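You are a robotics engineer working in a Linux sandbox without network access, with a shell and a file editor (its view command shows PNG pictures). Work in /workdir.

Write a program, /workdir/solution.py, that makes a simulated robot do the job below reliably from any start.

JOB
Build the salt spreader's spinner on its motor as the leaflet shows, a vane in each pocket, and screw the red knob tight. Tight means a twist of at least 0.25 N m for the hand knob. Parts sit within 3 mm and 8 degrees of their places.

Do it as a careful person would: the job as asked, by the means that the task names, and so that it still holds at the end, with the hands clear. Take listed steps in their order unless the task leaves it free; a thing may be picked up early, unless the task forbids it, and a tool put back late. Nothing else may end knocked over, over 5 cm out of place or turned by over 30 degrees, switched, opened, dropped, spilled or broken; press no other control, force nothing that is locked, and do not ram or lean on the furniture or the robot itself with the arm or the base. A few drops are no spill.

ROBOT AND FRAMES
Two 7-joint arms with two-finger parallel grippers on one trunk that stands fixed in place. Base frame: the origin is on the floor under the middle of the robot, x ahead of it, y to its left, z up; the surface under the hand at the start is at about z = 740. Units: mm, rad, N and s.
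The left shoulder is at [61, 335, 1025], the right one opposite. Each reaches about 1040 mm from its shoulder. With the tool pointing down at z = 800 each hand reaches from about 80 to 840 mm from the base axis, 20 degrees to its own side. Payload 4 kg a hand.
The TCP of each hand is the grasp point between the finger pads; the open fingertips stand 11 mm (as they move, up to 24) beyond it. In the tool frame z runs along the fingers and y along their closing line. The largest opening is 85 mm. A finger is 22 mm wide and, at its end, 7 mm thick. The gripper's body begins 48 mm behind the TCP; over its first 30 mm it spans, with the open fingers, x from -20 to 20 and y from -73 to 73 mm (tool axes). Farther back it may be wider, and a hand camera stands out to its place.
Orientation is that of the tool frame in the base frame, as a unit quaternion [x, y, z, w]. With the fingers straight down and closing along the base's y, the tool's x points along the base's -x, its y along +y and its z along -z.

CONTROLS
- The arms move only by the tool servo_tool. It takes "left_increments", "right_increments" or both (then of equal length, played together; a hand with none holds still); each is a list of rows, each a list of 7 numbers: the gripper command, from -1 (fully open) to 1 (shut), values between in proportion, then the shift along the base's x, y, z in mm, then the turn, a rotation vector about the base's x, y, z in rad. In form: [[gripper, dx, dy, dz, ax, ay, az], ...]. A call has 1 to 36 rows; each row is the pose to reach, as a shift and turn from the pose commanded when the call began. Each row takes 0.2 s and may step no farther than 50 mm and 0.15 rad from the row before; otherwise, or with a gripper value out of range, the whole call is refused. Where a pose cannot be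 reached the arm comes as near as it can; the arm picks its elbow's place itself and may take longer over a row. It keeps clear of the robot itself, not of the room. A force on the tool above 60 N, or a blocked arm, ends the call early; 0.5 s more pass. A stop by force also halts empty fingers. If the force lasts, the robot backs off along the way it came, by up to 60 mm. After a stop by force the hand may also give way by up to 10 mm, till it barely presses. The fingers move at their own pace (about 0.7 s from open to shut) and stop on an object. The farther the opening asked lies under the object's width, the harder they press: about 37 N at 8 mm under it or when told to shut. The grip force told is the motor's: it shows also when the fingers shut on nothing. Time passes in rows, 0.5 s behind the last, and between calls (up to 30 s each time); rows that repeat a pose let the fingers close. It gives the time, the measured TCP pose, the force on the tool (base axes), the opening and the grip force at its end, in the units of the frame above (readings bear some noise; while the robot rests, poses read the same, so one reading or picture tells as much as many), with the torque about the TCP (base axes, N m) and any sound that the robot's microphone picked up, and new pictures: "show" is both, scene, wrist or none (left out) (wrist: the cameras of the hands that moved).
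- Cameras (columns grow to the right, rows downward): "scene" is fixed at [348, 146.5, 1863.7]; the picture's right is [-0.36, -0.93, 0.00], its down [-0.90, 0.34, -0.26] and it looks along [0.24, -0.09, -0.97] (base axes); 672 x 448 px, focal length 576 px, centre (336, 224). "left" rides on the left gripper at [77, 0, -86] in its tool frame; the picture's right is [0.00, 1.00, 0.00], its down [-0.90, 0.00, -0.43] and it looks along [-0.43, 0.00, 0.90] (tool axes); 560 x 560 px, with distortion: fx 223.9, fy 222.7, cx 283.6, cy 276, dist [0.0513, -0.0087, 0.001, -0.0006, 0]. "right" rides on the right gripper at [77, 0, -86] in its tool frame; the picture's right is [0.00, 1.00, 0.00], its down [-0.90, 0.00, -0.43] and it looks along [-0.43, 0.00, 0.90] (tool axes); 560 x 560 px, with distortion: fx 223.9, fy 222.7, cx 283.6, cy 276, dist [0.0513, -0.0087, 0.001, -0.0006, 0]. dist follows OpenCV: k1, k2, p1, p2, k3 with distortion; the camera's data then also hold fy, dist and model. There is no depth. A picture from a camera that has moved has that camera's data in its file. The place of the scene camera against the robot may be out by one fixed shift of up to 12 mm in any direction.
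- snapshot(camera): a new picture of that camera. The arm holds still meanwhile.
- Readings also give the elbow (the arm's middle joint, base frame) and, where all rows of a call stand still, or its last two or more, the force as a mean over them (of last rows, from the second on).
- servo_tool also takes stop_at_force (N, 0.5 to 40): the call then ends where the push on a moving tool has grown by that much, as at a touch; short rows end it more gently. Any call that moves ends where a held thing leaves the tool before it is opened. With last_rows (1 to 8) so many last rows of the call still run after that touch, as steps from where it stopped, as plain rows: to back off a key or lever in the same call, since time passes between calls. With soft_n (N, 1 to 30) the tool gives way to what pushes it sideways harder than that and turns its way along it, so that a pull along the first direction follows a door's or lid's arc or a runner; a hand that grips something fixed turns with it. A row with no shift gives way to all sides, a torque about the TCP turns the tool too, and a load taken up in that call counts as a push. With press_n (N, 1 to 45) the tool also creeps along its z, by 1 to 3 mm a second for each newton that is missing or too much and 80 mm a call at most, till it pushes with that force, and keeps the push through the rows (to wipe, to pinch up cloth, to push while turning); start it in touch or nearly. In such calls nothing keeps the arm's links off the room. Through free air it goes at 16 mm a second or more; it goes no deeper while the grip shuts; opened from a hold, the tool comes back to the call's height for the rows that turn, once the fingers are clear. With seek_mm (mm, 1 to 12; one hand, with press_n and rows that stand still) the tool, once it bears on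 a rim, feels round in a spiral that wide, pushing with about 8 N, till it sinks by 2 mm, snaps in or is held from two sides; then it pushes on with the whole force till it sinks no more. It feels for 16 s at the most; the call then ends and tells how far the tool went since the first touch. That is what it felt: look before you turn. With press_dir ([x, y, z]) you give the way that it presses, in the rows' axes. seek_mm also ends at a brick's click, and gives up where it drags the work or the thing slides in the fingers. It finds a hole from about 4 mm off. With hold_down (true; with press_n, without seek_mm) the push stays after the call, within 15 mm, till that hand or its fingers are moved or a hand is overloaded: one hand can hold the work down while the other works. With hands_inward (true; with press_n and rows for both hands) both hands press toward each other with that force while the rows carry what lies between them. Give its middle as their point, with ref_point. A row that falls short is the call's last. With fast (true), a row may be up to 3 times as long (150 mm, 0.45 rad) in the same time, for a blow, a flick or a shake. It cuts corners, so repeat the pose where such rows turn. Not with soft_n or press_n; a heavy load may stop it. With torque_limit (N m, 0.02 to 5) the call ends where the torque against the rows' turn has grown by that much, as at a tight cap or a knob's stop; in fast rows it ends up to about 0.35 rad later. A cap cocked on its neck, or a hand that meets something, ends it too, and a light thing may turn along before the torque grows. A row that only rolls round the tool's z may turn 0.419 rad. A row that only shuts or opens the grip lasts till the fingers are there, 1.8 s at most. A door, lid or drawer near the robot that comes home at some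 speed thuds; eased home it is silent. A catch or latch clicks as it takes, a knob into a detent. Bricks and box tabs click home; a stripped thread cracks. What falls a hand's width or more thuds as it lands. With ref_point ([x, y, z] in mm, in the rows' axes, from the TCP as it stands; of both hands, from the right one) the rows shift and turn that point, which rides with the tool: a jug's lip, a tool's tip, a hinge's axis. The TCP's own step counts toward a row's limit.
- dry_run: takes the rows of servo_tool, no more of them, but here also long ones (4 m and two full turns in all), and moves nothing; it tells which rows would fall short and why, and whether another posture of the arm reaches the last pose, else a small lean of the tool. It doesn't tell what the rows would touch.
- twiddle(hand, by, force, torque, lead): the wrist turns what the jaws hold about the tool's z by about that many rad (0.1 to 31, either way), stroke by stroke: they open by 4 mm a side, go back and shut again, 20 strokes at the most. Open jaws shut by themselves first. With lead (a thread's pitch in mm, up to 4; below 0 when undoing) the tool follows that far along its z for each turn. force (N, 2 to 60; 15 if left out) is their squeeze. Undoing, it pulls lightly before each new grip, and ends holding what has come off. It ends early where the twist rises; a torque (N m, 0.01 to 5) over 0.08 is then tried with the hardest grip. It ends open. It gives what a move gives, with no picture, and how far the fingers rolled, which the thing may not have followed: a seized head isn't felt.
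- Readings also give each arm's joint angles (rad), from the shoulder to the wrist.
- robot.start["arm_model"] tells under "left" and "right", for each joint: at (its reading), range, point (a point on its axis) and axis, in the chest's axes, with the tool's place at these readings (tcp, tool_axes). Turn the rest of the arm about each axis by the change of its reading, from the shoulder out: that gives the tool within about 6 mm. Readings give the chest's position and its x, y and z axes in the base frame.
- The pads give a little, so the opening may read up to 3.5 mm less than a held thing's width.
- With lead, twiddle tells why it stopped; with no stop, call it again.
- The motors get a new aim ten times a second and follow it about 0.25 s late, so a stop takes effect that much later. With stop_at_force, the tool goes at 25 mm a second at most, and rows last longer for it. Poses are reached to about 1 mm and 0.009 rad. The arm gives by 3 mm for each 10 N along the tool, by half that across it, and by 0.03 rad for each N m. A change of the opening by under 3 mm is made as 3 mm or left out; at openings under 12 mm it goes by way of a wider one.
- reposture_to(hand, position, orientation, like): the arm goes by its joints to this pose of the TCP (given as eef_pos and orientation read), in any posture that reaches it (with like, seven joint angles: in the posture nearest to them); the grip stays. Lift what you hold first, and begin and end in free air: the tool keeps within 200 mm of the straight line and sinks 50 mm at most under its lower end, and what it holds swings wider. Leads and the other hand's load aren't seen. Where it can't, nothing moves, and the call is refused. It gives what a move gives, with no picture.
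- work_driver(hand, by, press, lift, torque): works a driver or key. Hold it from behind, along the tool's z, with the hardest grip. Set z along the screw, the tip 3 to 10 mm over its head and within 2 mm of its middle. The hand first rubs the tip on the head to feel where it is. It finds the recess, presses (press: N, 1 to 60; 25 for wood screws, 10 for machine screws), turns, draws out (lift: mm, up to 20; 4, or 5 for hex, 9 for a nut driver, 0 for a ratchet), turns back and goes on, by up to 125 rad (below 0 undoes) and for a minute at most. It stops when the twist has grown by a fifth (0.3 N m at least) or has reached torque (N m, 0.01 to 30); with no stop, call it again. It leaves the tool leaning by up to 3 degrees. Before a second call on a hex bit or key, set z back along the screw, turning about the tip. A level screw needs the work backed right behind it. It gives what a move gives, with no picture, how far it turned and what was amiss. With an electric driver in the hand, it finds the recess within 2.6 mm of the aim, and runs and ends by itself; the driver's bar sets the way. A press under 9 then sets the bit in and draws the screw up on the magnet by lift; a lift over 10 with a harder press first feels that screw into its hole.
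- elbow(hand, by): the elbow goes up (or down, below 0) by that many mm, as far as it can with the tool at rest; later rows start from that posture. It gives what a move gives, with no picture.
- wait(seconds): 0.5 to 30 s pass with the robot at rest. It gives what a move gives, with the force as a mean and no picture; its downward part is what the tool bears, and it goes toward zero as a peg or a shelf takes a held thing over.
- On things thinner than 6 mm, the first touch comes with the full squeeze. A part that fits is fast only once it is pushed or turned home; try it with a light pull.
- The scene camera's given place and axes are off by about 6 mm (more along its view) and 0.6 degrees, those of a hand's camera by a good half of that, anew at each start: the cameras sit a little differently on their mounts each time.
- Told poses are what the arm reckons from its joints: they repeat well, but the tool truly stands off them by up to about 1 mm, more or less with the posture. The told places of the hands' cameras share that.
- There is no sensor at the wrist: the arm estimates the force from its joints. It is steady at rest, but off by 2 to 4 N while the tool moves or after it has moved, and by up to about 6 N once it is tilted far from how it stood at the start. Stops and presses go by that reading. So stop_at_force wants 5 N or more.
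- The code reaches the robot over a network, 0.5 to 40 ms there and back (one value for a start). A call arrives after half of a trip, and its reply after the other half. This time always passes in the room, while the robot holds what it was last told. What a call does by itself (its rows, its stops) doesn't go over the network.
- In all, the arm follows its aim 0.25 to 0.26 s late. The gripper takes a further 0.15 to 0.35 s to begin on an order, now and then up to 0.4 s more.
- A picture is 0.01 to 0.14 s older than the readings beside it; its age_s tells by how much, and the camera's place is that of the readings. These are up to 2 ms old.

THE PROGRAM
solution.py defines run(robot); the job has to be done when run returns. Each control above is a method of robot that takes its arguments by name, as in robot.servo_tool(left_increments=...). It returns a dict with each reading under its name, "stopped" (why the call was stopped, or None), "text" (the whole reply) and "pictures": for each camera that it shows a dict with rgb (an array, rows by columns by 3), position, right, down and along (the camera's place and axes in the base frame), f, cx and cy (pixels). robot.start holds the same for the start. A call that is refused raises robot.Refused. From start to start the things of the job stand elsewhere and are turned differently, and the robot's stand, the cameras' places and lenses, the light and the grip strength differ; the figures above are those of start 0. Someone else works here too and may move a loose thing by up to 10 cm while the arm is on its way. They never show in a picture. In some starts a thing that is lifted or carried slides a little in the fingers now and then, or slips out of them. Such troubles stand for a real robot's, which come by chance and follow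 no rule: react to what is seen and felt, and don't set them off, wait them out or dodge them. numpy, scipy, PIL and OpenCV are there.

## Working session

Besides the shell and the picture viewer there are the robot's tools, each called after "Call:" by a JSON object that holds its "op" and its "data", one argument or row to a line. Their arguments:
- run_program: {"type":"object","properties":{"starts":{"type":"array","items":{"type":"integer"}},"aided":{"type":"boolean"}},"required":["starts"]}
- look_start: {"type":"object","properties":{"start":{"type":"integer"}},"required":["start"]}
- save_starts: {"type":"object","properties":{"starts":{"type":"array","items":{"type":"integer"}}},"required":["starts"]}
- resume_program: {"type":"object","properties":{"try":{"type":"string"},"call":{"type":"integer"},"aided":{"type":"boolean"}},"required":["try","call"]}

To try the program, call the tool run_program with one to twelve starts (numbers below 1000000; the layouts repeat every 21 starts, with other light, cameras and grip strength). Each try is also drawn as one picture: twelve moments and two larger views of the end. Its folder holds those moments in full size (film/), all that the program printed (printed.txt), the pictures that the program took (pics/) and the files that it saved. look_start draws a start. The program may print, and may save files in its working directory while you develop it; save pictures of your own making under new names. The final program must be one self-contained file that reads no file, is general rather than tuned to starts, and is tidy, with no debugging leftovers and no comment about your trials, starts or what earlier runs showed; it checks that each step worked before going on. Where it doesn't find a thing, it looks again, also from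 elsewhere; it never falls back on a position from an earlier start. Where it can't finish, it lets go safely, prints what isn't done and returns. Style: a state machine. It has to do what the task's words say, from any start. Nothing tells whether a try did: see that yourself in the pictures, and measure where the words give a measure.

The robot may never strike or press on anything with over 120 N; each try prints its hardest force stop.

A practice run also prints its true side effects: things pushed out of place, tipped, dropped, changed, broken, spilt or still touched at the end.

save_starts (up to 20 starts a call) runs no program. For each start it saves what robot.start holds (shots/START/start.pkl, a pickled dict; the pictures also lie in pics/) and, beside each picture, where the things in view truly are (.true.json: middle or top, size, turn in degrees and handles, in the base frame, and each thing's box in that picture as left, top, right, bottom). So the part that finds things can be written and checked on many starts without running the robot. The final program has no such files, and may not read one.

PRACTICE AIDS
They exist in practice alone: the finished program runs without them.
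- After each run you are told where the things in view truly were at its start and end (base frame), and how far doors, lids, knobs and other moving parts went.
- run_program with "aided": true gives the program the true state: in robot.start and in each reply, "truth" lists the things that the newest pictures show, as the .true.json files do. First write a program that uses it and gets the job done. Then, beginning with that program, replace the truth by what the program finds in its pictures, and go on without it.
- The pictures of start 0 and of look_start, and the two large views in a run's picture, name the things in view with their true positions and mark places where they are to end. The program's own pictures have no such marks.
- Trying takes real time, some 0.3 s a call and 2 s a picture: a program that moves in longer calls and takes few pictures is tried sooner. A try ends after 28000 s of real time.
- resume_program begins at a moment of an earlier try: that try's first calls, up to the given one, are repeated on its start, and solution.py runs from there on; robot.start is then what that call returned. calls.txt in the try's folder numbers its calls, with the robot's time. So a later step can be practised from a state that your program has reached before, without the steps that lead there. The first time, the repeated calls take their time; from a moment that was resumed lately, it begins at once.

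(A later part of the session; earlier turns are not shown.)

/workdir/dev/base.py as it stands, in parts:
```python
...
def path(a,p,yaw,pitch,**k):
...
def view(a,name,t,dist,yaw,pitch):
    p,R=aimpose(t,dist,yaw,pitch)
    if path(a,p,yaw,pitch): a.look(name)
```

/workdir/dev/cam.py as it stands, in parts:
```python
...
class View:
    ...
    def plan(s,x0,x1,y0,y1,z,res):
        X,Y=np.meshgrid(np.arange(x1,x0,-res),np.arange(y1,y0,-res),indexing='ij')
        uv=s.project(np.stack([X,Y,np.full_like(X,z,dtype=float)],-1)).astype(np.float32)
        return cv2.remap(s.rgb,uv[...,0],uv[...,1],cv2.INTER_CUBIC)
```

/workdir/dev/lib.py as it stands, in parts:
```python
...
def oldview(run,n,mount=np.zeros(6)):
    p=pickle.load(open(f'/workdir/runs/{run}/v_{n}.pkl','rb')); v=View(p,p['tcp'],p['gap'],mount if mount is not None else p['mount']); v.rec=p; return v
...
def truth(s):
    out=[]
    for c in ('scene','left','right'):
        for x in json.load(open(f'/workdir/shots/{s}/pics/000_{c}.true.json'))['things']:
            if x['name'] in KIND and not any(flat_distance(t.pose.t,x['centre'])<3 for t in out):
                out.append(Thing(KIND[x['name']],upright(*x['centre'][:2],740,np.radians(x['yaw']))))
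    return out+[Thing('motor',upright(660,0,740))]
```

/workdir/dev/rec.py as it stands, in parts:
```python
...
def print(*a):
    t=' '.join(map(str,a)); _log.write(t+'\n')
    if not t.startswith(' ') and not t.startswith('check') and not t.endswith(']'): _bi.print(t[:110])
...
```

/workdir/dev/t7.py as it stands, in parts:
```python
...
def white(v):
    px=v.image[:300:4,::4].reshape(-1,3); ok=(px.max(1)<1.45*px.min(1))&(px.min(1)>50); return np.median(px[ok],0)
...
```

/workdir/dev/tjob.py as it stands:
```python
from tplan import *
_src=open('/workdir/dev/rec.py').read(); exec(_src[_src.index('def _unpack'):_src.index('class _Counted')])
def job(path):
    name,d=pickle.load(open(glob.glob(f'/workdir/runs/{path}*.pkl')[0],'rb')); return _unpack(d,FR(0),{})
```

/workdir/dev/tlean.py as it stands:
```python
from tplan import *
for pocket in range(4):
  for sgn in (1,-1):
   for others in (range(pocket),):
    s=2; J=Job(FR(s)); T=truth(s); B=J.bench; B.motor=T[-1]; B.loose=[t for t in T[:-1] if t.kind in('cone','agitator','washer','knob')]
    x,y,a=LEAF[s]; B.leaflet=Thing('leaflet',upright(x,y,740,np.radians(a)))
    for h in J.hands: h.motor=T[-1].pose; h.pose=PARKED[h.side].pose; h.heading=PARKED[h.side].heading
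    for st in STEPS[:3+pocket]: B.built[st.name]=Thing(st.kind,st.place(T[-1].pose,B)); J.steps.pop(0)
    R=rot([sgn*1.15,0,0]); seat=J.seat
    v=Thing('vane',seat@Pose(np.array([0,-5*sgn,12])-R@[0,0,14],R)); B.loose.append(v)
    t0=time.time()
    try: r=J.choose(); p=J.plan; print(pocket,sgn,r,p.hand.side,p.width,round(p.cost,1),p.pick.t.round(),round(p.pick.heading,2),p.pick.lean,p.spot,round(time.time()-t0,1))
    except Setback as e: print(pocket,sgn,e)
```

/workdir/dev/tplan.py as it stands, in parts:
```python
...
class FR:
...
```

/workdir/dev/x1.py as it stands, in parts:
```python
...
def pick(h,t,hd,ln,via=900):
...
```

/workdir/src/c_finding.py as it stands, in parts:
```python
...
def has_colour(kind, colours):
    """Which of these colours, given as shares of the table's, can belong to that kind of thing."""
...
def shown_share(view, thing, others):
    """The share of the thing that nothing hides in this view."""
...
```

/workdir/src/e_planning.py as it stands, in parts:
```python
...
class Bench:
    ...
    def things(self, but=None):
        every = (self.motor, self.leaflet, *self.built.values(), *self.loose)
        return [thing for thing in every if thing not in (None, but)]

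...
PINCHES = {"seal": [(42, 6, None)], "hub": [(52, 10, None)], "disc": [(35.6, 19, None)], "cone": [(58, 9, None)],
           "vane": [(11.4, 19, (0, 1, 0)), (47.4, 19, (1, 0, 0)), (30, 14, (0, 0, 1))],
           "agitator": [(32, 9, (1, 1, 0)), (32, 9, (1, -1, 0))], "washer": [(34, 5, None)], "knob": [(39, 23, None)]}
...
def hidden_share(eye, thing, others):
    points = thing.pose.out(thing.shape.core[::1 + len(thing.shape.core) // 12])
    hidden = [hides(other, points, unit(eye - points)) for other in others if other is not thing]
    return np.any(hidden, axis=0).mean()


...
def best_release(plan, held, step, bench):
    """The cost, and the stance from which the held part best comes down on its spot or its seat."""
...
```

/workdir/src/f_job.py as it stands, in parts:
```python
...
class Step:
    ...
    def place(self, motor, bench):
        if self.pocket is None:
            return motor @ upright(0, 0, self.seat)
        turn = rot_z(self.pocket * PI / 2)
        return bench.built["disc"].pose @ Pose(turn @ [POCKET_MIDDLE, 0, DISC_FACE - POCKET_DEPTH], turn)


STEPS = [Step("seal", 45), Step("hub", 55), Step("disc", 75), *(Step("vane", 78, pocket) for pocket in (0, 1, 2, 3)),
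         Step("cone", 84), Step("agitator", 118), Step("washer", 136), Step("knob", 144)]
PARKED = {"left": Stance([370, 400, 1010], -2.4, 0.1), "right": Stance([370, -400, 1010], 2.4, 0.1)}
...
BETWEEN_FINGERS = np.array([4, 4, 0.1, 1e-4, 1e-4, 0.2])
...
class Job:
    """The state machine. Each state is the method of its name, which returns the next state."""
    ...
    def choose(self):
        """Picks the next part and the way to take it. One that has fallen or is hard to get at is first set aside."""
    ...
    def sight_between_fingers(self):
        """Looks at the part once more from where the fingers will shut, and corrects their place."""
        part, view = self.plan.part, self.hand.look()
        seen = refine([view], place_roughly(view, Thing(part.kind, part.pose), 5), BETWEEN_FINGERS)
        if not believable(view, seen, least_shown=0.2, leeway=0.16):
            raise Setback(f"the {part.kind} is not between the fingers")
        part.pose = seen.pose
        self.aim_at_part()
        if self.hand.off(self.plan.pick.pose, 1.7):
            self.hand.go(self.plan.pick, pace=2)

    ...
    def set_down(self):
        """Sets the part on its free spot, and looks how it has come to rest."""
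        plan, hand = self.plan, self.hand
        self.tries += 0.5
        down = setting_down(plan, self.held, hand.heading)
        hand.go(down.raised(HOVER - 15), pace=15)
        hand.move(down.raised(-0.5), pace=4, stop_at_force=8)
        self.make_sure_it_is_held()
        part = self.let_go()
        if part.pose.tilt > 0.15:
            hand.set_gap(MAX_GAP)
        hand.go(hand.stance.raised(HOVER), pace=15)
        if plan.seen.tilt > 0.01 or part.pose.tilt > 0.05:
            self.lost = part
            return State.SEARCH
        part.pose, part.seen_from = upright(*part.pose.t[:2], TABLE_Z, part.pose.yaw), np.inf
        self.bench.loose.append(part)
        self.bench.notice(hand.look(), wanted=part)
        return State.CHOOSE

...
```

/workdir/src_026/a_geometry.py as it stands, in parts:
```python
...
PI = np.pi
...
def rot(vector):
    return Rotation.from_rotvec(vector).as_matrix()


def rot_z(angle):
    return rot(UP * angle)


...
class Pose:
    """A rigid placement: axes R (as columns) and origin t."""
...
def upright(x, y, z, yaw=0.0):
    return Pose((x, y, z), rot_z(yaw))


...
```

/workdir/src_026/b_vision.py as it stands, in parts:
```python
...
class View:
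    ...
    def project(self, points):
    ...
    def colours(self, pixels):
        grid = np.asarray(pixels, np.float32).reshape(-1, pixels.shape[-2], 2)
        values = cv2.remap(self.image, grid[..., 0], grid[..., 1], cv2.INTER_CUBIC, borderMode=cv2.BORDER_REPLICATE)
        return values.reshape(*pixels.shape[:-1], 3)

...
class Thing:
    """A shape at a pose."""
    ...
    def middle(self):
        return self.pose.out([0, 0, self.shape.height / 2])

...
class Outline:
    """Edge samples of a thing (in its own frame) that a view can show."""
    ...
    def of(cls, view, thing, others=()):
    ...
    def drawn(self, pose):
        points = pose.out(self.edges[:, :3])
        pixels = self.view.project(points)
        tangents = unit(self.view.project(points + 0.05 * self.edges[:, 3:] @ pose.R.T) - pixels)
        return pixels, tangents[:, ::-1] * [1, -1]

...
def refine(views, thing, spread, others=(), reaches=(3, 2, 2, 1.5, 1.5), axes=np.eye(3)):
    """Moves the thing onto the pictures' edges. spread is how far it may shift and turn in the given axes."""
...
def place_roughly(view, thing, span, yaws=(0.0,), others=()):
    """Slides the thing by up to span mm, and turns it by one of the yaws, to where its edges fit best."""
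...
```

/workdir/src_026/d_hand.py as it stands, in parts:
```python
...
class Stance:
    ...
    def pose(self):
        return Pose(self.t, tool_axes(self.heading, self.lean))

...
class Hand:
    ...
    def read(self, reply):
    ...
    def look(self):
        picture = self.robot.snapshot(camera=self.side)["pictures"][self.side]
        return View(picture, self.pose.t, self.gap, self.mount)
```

```bash
cd /workdir; python - <<'E'
def sub(f,a,b):
    s=open('src/'+f).read(); assert s.count(a)==1,(f,a,s.count(a)); open('src/'+f,'w').write(s.replace(a,b))
sub('e_planning.py','''(47.4, 19, (1, 0, 0)), (30, 14, (0, 0, 1))],''','''(47.4, 19, (1, 0, 0)), (69, 2, (1, 0, 0)), (30, 14, (0, 0, 1))],''')
sub('f_job.py','''        if plan.seen.tilt > 0.01 or part.pose.tilt > 0.05:
''','''        if part.pose.tilt > 0.15:       # if it falls back, another grip is to be tried
            self.failures.append((hand.side, plan.pick.heading))
        if plan.seen.tilt > 0.01 or part.pose.tilt > 0.05:
''')
E
for s in 64 65; do echo == $s; n=$(grep -n "^GRASP" runs/037_start$s/log.txt | head -1 | cut -d: -f1); sed -n "$((n-5)),$((n+24))p" runs/037_start$s/log.txt | grep -v -E "^(CARRY|APPROACH)" | sed -E 's/ j=\[[^]]*\]//; s/the commanded pose.*//' | cut -c1-230; done
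```

```text
== 64
  plan right seal [ 586.9  -217.74  740.  ] h=1.05 l=0.58 cost=0.5 w=42 away=[ 0.  0. 55.] spot=None
    r t=63 n=2 [648.6   1.1 983.3] h=0.00 l=0.30 err=[ 0.26  0.45 -0.11] F=[ 0.2 -0.8 -0.2] gap=55.1 sq=0.0 tq=-0.03  
    r t=66 n=10 [ 584.6 -221.2  821.8] h=1.05 l=0.58 err=[0.06 0.63 0.18] F=[-0.2  0.1 -1.9] gap=55.1 sq=0.0 tq=-0.05  
    look 12 true [587.0, -216.0, 745.0] yaw -75.0 tilt 0 | mine [ 586.9  -217.74  745.  ] 0.0 tilt 0.0
GRASP @29 [seal]
    r t=67 n=3 [ 583.7 -219.4  804.9] h=1.05 l=0.58 err=[ 0.11  0.78 -0.22] F=[ 0.1 -0.6 -0.1] gap=55.1 sq=0.0 tq=0.0  
    r t=69 n=9 [ 583.  -219.5  766.6] h=1.05 l=0.58 err=[-0.59  0.68 -0.02] F=[-0.5 -0.4 -0.3] gap=55.1 sq=0.1 tq=-0.03 {'stop_at_force': 10} 
    look 13 true [587.0, -216.0, 745.0] yaw -75.0 tilt 0 | mine [ 585.95 -216.09  745.  ] 0.0 tilt 0.0
    r t=71 n=2 [ 583.8 -220.1  766.8] h=1.05 l=0.58 err=[0.21 0.08 0.18] F=[-0.5  0.6  0.7] gap=39.9 sq=7.4 tq=-0.01  
    r t=72 n=6 [ 583.6 -220.   821.8] h=1.05 l=0.58 err=[0.18 0.39 0.1 ] F=[-0.6 -0.3  0.1] gap=39.9 sq=7.4 tq=-0.01  
    r t=78 n=23 [655.2   0.  939.6] h=0.00 l=0.58 err=[0.   0.66 0.13] F=[-0.9  1.3  0.4] gap=39.9 sq=7.4 tq=-0.16  
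SLIDE_ON @35 [seal]
    look 14 true [660.0, 0.0, 918.0] yaw -135.0 tilt 0 | mine [659.44   0.03 917.87] -60.2 tilt 0.3
    r t=79 n=2 [656.   -0.6 939.9] h=0.00 l=0.58 err=[0.35 0.12 0.3 ] F=[-0.1 -0.3  0.1] gap=39.9 sq=7.7 tq=-0.05  
    r t=81 n=7 [655.8  -0.5 917.8] h=0.00 l=0.58 err=[ 0.15  0.22 -0.03] F=[1.2 0.1 0. ] gap=41.2 sq=10.6 tq=0.02 {'stop_at_force': 8} 
    r t=83 n=9 [655.7  -0.3 905.6] h=0.00 l=0.58 err=[ 0.05  0.42 -0.23] F=[ 0.8 -1.2 -0.7] gap=41.6 sq=12.3 tq=0.09 {'stop_at_force': 8} 
    r t=85 n=25 [656.4  -0.8 896.8] h=0.00 l=0.58 err=[ 0.75 -0.08 83.97] F=[ 0.2 -1.   0.3] gap=41.6 sq=12.1 tq=0.12 {'stop_at_force': 14} stopped in row 6 (right hand): the force on the tool changed by as much as was asked; 
    r t=92 n=3 [655.7  -1.  895.5] h=0.00 l=0.60 err=[-0.7 -0.2 -1.3] F=[1.5 0.3 0.6] gap=41.6 sq=12.1 tq=-0.03 {'press_n': 9, 'press_dir': [0, 0, -1], 'seek_mm': 3} the right tool went since the first touch: [-0.8, -0.4, -1.6] st
    r t=93 n=22 [655.8  -0.7 895.2] h=0.00 l=0.60 err=[ 0.1   0.3  82.37] F=[0.1 0.8 1.7] gap=41.6 sq=11.8 tq=-0.19 {'stop_at_force': 14} stopped in row 4 (right hand): the force on the tool changed by as much as was asked; 
    r t=101 n=3 [655.   -1.  892.4] h=-0.00 l=0.62 err=[-0.8 -0.3 -2.8] F=[ 1.2  1.8 -0.6] gap=41.6 sq=11.7 tq=-0.13 {'press_n': 9, 'press_dir': [0, 0, -1], 'seek_mm': 3} the right tool went since the first touch: [-0.8, -0.2, -2.
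    r t=102 n=21 [655.5  -0.6 890.2] h=-0.00 l=0.61 err=[ 0.5   0.4  77.37] F=[ 0.8  0.9 -3.5] gap=41.6 sq=11.6 tq=0.12 {'stop_at_force': 14} stopped in row 4 (right hand): the force on the tool changed by as much as was asked; 
CHECK @44 [seal]
    r t=104 n=2 [655.   -1.4 892.1] h=-0.00 l=0.61 err=[-0.5 -0.8  1.9] F=[ 0.2 -0.3  0. ] gap=54.8 sq=0.1 tq=-0.04  
    r t=106 n=12 [ 654.    -2.4 1020.9] h=-0.00 l=0.62 err=[-1.  -1.   1.8] F=[-1.3 -0.5 -2.1] gap=55.1 sq=0.0 tq=0.06  
    r t=107 n=2 [ 655.8   -0.8 1018.9] h=-0.00 l=0.62 err=[ 0.8  0.6 -0.2] F=[ 0.   0.6 -0.2] gap=54.8 sq=0.0 tq=0.09  
    look 15 true [660.0, 0.0, 871.0] yaw -133.0 tilt 13 | mine [660.16  -0.7  866.27] -60.1 tilt 2.0
    r t=111 n=16 [661.3 -30.5 946.6] h=-1.58 l=-0.30 err=[1.14 0.17 0.2 ] F=[-0.6  0.  -0.6] gap=54.8 sq=0.1 tq=-0.11  
    look 16 true [660.0, 0.0, 871.0] yaw -133.0 tilt 13 | mine [660.16  -0.7  866.27] -60.1 tilt 2.0
== 65
  plan right seal [ 566.21 -214.64  740.  ] h=1.05 l=0.58 cost=0.5 w=42 away=[ 0.  0. 55.] spot=None
    r t=45 n=2 [648.7   0.  983. ] h=-0.00 l=0.30 err=[ 0.78  0.75 -0.34] F=[ 0.2 -0.5 -0.1] gap=55.2 sq=0.0 tq=-0.09  
    r t=48 n=10 [ 564.1 -218.6  822.1] h=1.05 l=0.58 err=[0.25 0.13 0.48] F=[-0.7 -0.9 -1.9] gap=55.2 sq=0.0 tq=-0.09  
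    look 11 true [566.0, -213.0, 745.0] yaw -76.0 tilt 0 | mine [ 566.21 -214.64  745.  ] -0.0 tilt 0.0
GRASP @25 [seal]
    r t=49 n=3 [ 563.5 -217.8  805.5] h=1.05 l=0.58 err=[-0.06 -0.19  0.38] F=[-0.4 -1.4 -0.2] gap=55.2 sq=0.1 tq=0.0  
    r t=52 n=9 [ 563.9 -217.4  766.5] h=1.05 l=0.58 err=[ 0.34  0.21 -0.12] F=[-0.6 -1.2 -0.5] gap=55.2 sq=0.1 tq=0.01 {'stop_at_force': 10} 
    look 12 true [566.0, -213.0, 745.0] yaw -76.0 tilt 0 | mine [ 565.92 -213.52  745.  ] -0.0 tilt 0.0
    r t=53 n=2 [ 563.8 -217.4  766.5] h=1.05 l=0.58 err=[ 0.24  0.21 -0.12] F=[-0.5 -1.3 -0.4] gap=39.5 sq=9.6 tq=0.01  
    r t=55 n=6 [ 564.3 -217.8  821.8] h=1.05 l=0.58 err=[0.38 0.05 0.07] F=[ 0.1 -1.  -2.2] gap=39.5 sq=9.6 tq=-0.06  
    r t=60 n=23 [655.6   0.6 939.7] h=0.00 l=0.58 err=[0.21 0.55 0.41] F=[-1.4 -0.7 -2.1] gap=39.5 sq=9.2 tq=-0.05  
SLIDE_ON @31 [seal]
    look 13 true [661.0, 0.0, 918.0] yaw -135.0 tilt 0 | mine [660.02   0.59 918.31] -59.8 tilt 0.1
    r t=61 n=2 [655.6   0.5 939.9] h=0.00 l=0.58 err=[0.24 0.39 0.2 ] F=[-1.3 -0.7 -2.1] gap=39.5 sq=9.1 tq=-0.04  
    r t=63 n=7 [655.8   0.5 916.5] h=0.00 l=0.58 err=[ 0.44  0.39 -0.46] F=[-0.8  0.1 -1.9] gap=41.2 sq=13.7 tq=-0.11 {'stop_at_force': 8} 
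    r t=65 n=9 [656.2   0.9 904.7] h=0.00 l=0.58 err=[ 0.84  0.79 -0.26] F=[ 0.9 -0.9 -2.5] gap=41.5 sq=14.3 tq=0.0 {'stop_at_force': 8} 
    r t=67 n=25 [657.5   0.  896.6] h=0.00 l=0.58 err=[ 2.14 -0.11 84.64] F=[ 1.1 -1.2 -1.8] gap=41.5 sq=15.3 tq=-0.03 {'stop_at_force': 14} stopped in row 6 (right hand): the force on the tool changed by as much as was asked; 
    r t=74 n=3 [657.1  -0.5 896.5] h=0.01 l=0.60 err=[-0.4 -0.5 -0.1] F=[ 0.2 -0.6 -0.8] gap=41.5 sq=14.4 tq=-0.02 {'press_n': 9, 'press_dir': [0, 0, -1], 'seek_mm': 3} the right tool went since the first touch: [-0.6, -0.5, 0.0] 
    r t=75 n=23 [657.7  -0.2 895.9] h=0.01 l=0.61 err=[ 0.6   0.3  83.94] F=[ 0.2 -1.2 -0.6] gap=41.5 sq=14.0 tq=-0.04 {'stop_at_force': 14} stopped in row 5 (right hand): the force on the tool changed by as much as was asked; 
    r t=83 n=3 [657.4  -0.5 896. ] h=0.02 l=0.62 err=[-0.3 -0.3  0.1] F=[-0.1 -0.7 -0.7] gap=41.5 sq=15.2 tq=-0.03 {'press_n': 9, 'press_dir': [0, 0, -1], 'seek_mm': 3} the right tool went since the first touch: [-0.4, -0.4, 0.1] 
    r t=84 n=23 [657.6   0.  895.4] h=0.02 l=0.62 err=[ 0.2   0.5  83.44] F=[-1.4 -0.7 -1.1] gap=41.5 sq=14.1 tq=-0.11 {'stop_at_force': 14} stopped in row 4 (right hand): the force on the tool changed by as much as was asked; 
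CHECK @40 [seal]
    r t=86 n=2 [657.5  -0.7 895.6] h=0.02 l=0.62 err=[-0.1 -0.7  0.2] F=[-0.5 -1.  -1.4] gap=54.8 sq=0.0 tq=-0.15  
    r t=88 n=12 [ 656.9   -1.7 1022.4] h=0.02 l=0.62 err=[-0.6 -1.  -0.2] F=[-0.1 -1.4 -1.9] gap=54.8 sq=0.0 tq=-0.01  
    look 14 true [663.0, 0.0, 877.0] yaw -128.0 tilt 35 | mine [663.07  -0.06 872.57] -59.3 tilt 2.6
    r t=92 n=16 [662.4 -57.6 982.6] h=-1.57 l=-0.31 err=[-0.67 -0.47  0.49] F=[ 0.7 -1.1  0.9] gap=54.8 sq=0.0 tq=0.03  
    look 15 true [663.0, 0.0, 877.0] yaw -128.0 tilt 35 | mine [663.07  -0.06 872.57] -59.3 tilt 2.6
CHECK: the seal does not sit
```

```bash
cd /workdir/dev; cat > tbetween.py <<'E'
from tjob import *
import re,os
ims=[]
for run in [os.path.basename(r) for p in sys.argv[1:] for r in sorted(glob.glob('/workdir/runs/'+p))]:
    L=open(f'/workdir/runs/{run}/log.txt').read().split('\n')
    for i,l in enumerate(L):
        if 'not between' in l:
            x=[y for y in L[i-3:i] if y.startswith('    look')][-1]; v=oldview(run,f'{int(x.split()[1]):03d}',None); k,t,R=v.rec['part']
            seen=refine([v],place_roughly(v,Thing(k,Pose(t,R)),5),BETWEEN_FINGERS); share,pts=shown_share(v,seen,())
            col=v.colours(v.project(pts))/v.white
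            print(run,x[4:110],'| score %.2f share %.2f colour %.2f'%(seen.score,share,has_colour(k,col).mean()),'white',v.white.round(),np.median(col,axis=0).round(2),seen.middle.round(1))
            im=v.rgb.copy()
            for u in Outline.of(v,seen).drawn(seen.pose)[0]: cv2.circle(im,tuple(int(round(a)) for a in u),1,(0,255,0),-1)
            ims.append(im[60:460,80:480])
cv2.imwrite('/workdir/pics/between.png',np.hstack(ims[:5])[...,::-1])
E
python tbetween.py '024_*' '037_*'
```

```text
024_start110 look 57 | score 0.12 share 0.97 colour 1.00 white [122. 130. 135.] [0.76 0.75 0.75] [ 730.5 -131.6  749. ]
024_start113 look 56 | score 0.02 share 0.96 colour 0.00 white [118. 117. 125.] [0.74 0.74 0.74] [ 743.7 -357.8  754. ]
037_start64 look 103 true [581.0, -50.0, 754.0] yaw -52.0 tilt 0 | mine [580.37 -50.9  754.  ] -51.9 tilt 0.0 | score 0.05 share 1.00 colour 0.00 white [176. 175. 175.] [1.22 0.65 0.33] [583.7 -56.6 754. ]
037_start66 look 75 true [610.0, -108.0, 754.0] yaw -5.0 tilt 0 | mine [ 608.97 -107.7   754.  ] 174.6 tilt 0.0 | score 0.21 share 1.00 colour 0.14 white [138. 139. 146.] [0.78 0.33 0.13] [ 605.4 -107.9  754. ]
037_start67 look 48 true [564.0, -38.0, 754.0] yaw -1.0 tilt 0 | mine [563.45 -38.12 754.  ] 179.2 tilt 0.0 | score 0.41 share 1.00 colour 0.40 white [160. 162. 169.] [1.22 0.63 0.33] [562.7 -38.5 754. ]
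037_start67 look 58 true [564.0, -38.0, 754.0] yaw -1.0 tilt 0 | mine [563.12 -37.85 754.  ] 179.0 tilt 0.0 | score 0.44 share 1.00 colour 0.60 white [148. 143. 146.] [0.42 0.4  0.3 ] [558.3 -37.3 754. ]
```

```bash
cd /workdir; python - <<'E'
def sub(f,a,b):
    s=open('src/'+f).read(); assert s.count(a)==1,(f,a,s.count(a)); open('src/'+f,'w').write(s.replace(a,b))
sub('f_job.py','''        part, view = self.plan.part, self.hand.look()
        seen = refine([view], place_roughly(view, Thing(part.kind, part.pose), 5), BETWEEN_FINGERS)
''','''        part, view = self.plan.part, self.hand.look()
        if hidden_share(view.camera.t, part, self.bench.things()) > 0.2:
            return      # the last look has to do, and the fingers' gap will tell
        seen = refine([view], place_roughly(view, Thing(part.kind, part.pose), 5), BETWEEN_FINGERS)
''')
E
cd dev; cat > tbetween2.py <<'E'
from tjob import *
import re,os
H=[]
for run in [os.path.basename(r) for p in sys.argv[1:] for r in sorted(glob.glob('/workdir/runs/'+p))]:
    L=open(f'/workdir/runs/{run}/log.txt').read().split('\n')
    for i,l in enumerate(L):
        if l.startswith('GRASP @'):
            x=[j for j in range(i+1,min(i+5,len(L))) if L[j].startswith('    look')]
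            if not x: continue
            v=oldview(run,f'{int(L[x[0]].split()[1]):03d}',None); k,t,R=v.rec['part']; part=Thing(k,Pose(t,R))
            others=[Thing(a,Pose(b,c)) for a,b,c,_ in v.rec['things'] if np.linalg.norm(b-t)>1e-6]
            h=hidden_share(v.camera.t,part,others); H.append(h); alarm='not between' in L[x[0]+1]
            if h>0 or alarm: print(run,k,round(h,2),alarm)
print(len(H))
E
python tbetween2.py '024_*' '037_*'; cat >> tlean.py <<'E'
print('upside down / lying on the table')
for roll in (PI,1.62):
  for yaw in (0,0.8,1.6,2.4,-1.0,-2.0):
    for xy in ((570,380),(600,-270)):
        J=Job(FR(2)); T=truth(2); B=J.bench; B.motor=T[-1]; B.loose=[t for t in T[:-1] if t.kind in('cone','agitator','washer','knob')]
        B.leaflet=Thing('leaflet',upright(802,308,740,0))
        for h in J.hands: h.motor=T[-1].pose; h.pose=PARKED[h.side].pose; h.heading=PARKED[h.side].heading
        for st in STEPS[:3]: B.built[st.name]=Thing(st.kind,st.place(T[-1].pose,B)); J.steps.pop(0)
        R=rot_z(yaw)@rot([roll,0,0]); B.loose.append(Thing('vane',Pose(np.array([*xy,754 if roll==PI else 746.8])-R@[0,0,14],R)))
        r=J.choose(); p=J.plan; st=best_release(p,p.held,J.step,B)[1]
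        print(round(roll,1),yaw,xy,r.name,p.hand.side,p.width,round(p.cost,1),p.pick.lean,'->',round(st.lean,2),'tilt',round(np.degrees((st.pose@p.held).tilt)))
E
python tlean.py
```

```text
024_start109 knob 0.08 False
024_start110 agitator 0.0 True
024_start113 vane 0.0 True
037_start64 vane 1.0 True
037_start66 vane 1.0 True
037_start67 vane 0.55 True
037_start67 vane 0.45 True
037_start67 knob 0.08 False
229
0 1 State.APPROACH left 30 62.1 [718.  -5. 853.] 0.0 0.3 [480. 380. 740.] 0.5
0 -1 State.APPROACH right 30 62.1 [718.   5. 853.] 0.0 0.3 [ 620. -380.  740.] 0.5
1 1 State.APPROACH left 30 61.6 [665.  54. 853.] -1.57 0.3 [480. 380. 740.] 0.6
1 -1 State.APPROACH left 47.4 13.7 [637.  56. 845.] 0.0 1.2 [480. 380. 740.] 0.4
2 1 State.APPROACH left 47.4 11.9 [604.  19. 850.] -1.57 0.9 [440. 360. 740.] 0.3
2 -1 State.APPROACH right 47.4 15.4 [604. -19. 850.] 1.57 0.9 [440. 360. 740.] 0.3
3 1 State.APPROACH right 47.4 14.4 [641. -56. 850.] -0.0 0.9 [ 600. -380.  740.] 0.3
3 -1 State.APPROACH right 30 61.6 [665. -54. 853.] 1.57 0.3 [ 600. -380.  740.] 0.5
upside down / lying on the table
3.1 0 (570, 380) APPROACH left 69 22.0 1.2 -> -0.7 tilt 71
3.1 0 (600, -270) APPROACH right 69 22.0 1.2 -> -0.7 tilt 71
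3.1 0.8 (570, 380) APPROACH left 69 21.8 1.2 -> -0.7 tilt 71
3.1 0.8 (600, -270) APPROACH right 69 22.6 -0.7 -> 1.2 tilt 71
3.1 1.6 (570, 380) APPROACH left 11.4 22.6 -0.7 -> 1.2 tilt 71
3.1 1.6 (600, -270) APPROACH right 11.4 22.6 -0.7 -> 1.2 tilt 71
3.1 2.4 (570, 380) APPROACH left 11.4 22.5 -0.7 -> 1.2 tilt 71
3.1 2.4 (600, -270) APPROACH right 11.4 23.1 -0.7 -> 1.2 tilt 71
3.1 -1.0 (570, 380) APPROACH left 11.4 22.5 -0.7 -> 1.2 tilt 71
3.1 -1.0 (600, -270) APPROACH right 11.4 22.9 -0.7 -> 1.2 tilt 71
3.1 -2.0 (570, 380) APPROACH left 11.4 22.8 -0.7 -> 1.2 tilt 71
3.1 -2.0 (600, -270) APPROACH right 11.4 22.5 -0.7 -> 1.2 tilt 71
1.6 0 (570, 380) APPROACH left 69 3.8 -0.35 -> 1.2 tilt 4
1.6 0 (600, -270) APPROACH right 47.4 3.4 0.9 -> -0.7 tilt 1
1.6 0.8 (570, 380) APPROACH left 69 3.7 -0.35 -> 1.2 tilt 4
1.6 0.8 (600, -270) APPROACH right 69 4.3 -0.35 -> 1.2 tilt 4
1.6 1.6 (570, 380) APPROACH left 69 3.8 -0.35 -> 1.2 tilt 4
1.6 1.6 (600, -270) APPROACH right 69 3.8 -0.35 -> 1.2 tilt 4
1.6 2.4 (570, 380) APPROACH left 69 4.3 -0.35 -> 1.2 tilt 4
1.6 2.4 (600, -270) APPROACH right 69 3.7 -0.35 -> 1.2 tilt 4
1.6 -1.0 (570, 380) APPROACH left 69 4.4 -0.35 -> 1.2 tilt 4
1.6 -1.0 (600, -270) APPROACH right 69 7.0 0.6 -> -0.7 tilt 18
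1.6 -2.0 (570, 380) APPROACH left 69 7.5 0.6 -> -0.7 tilt 18
1.6 -2.0 (600, -270) APPROACH right 69 4.6 -0.35 -> 1.2 tilt 4
```

```bash
cd /workdir; ls; ls src dev; wc -l src/*.py; cat mk.sh
```

```text
dev
mk.sh
pics
runs
shots
solution.py
src
src_013
src_024
src_026
start0
dev:
base.py
cam.py
cases.py
fitdims.py
h_data.py
h_drop.py
h_rim.py
h_topple.py
h_unscrew.py
kin.py
lib.py
m1.py
m2.py
m3.py
meas.py
mont.py
padfit.py
rec.py
resume.sh
t1.py
t10.py
t11.py
t12.py
t13.py
t14.py
t15.py
t16.py
t2.py
t3.py
t4.py
t5.py
t6.py
t65.py
t7.py
t8.py
t9.py
tbetween.py
tbetween2.py
tcheck.py
tfind.py
tjob.py
tlean.py
tplan.py
tsearch.py
tshove.py
tview.py
x1.py

src:
a_geometry.py
b_vision.py
c_finding.py
c_search.py
d_hand.py
e_planning.py
f_job.py
   307 src/a_geometry.py
   319 src/b_vision.py
   157 src/c_finding.py
   173 src/c_search.py
   194 src/d_hand.py
   398 src/e_planning.py
   569 src/f_job.py
  2117 total
#!/bin/bash
cd /workdir; if [ "$1" = final ]; then cat src/[a-y]_*.py > solution.py; else cat src/[a-y]_*.py dev/rec.py "$@" > solution.py; fi; python -c "import ast;ast.parse(open('/workdir/solution.py').read())"
```

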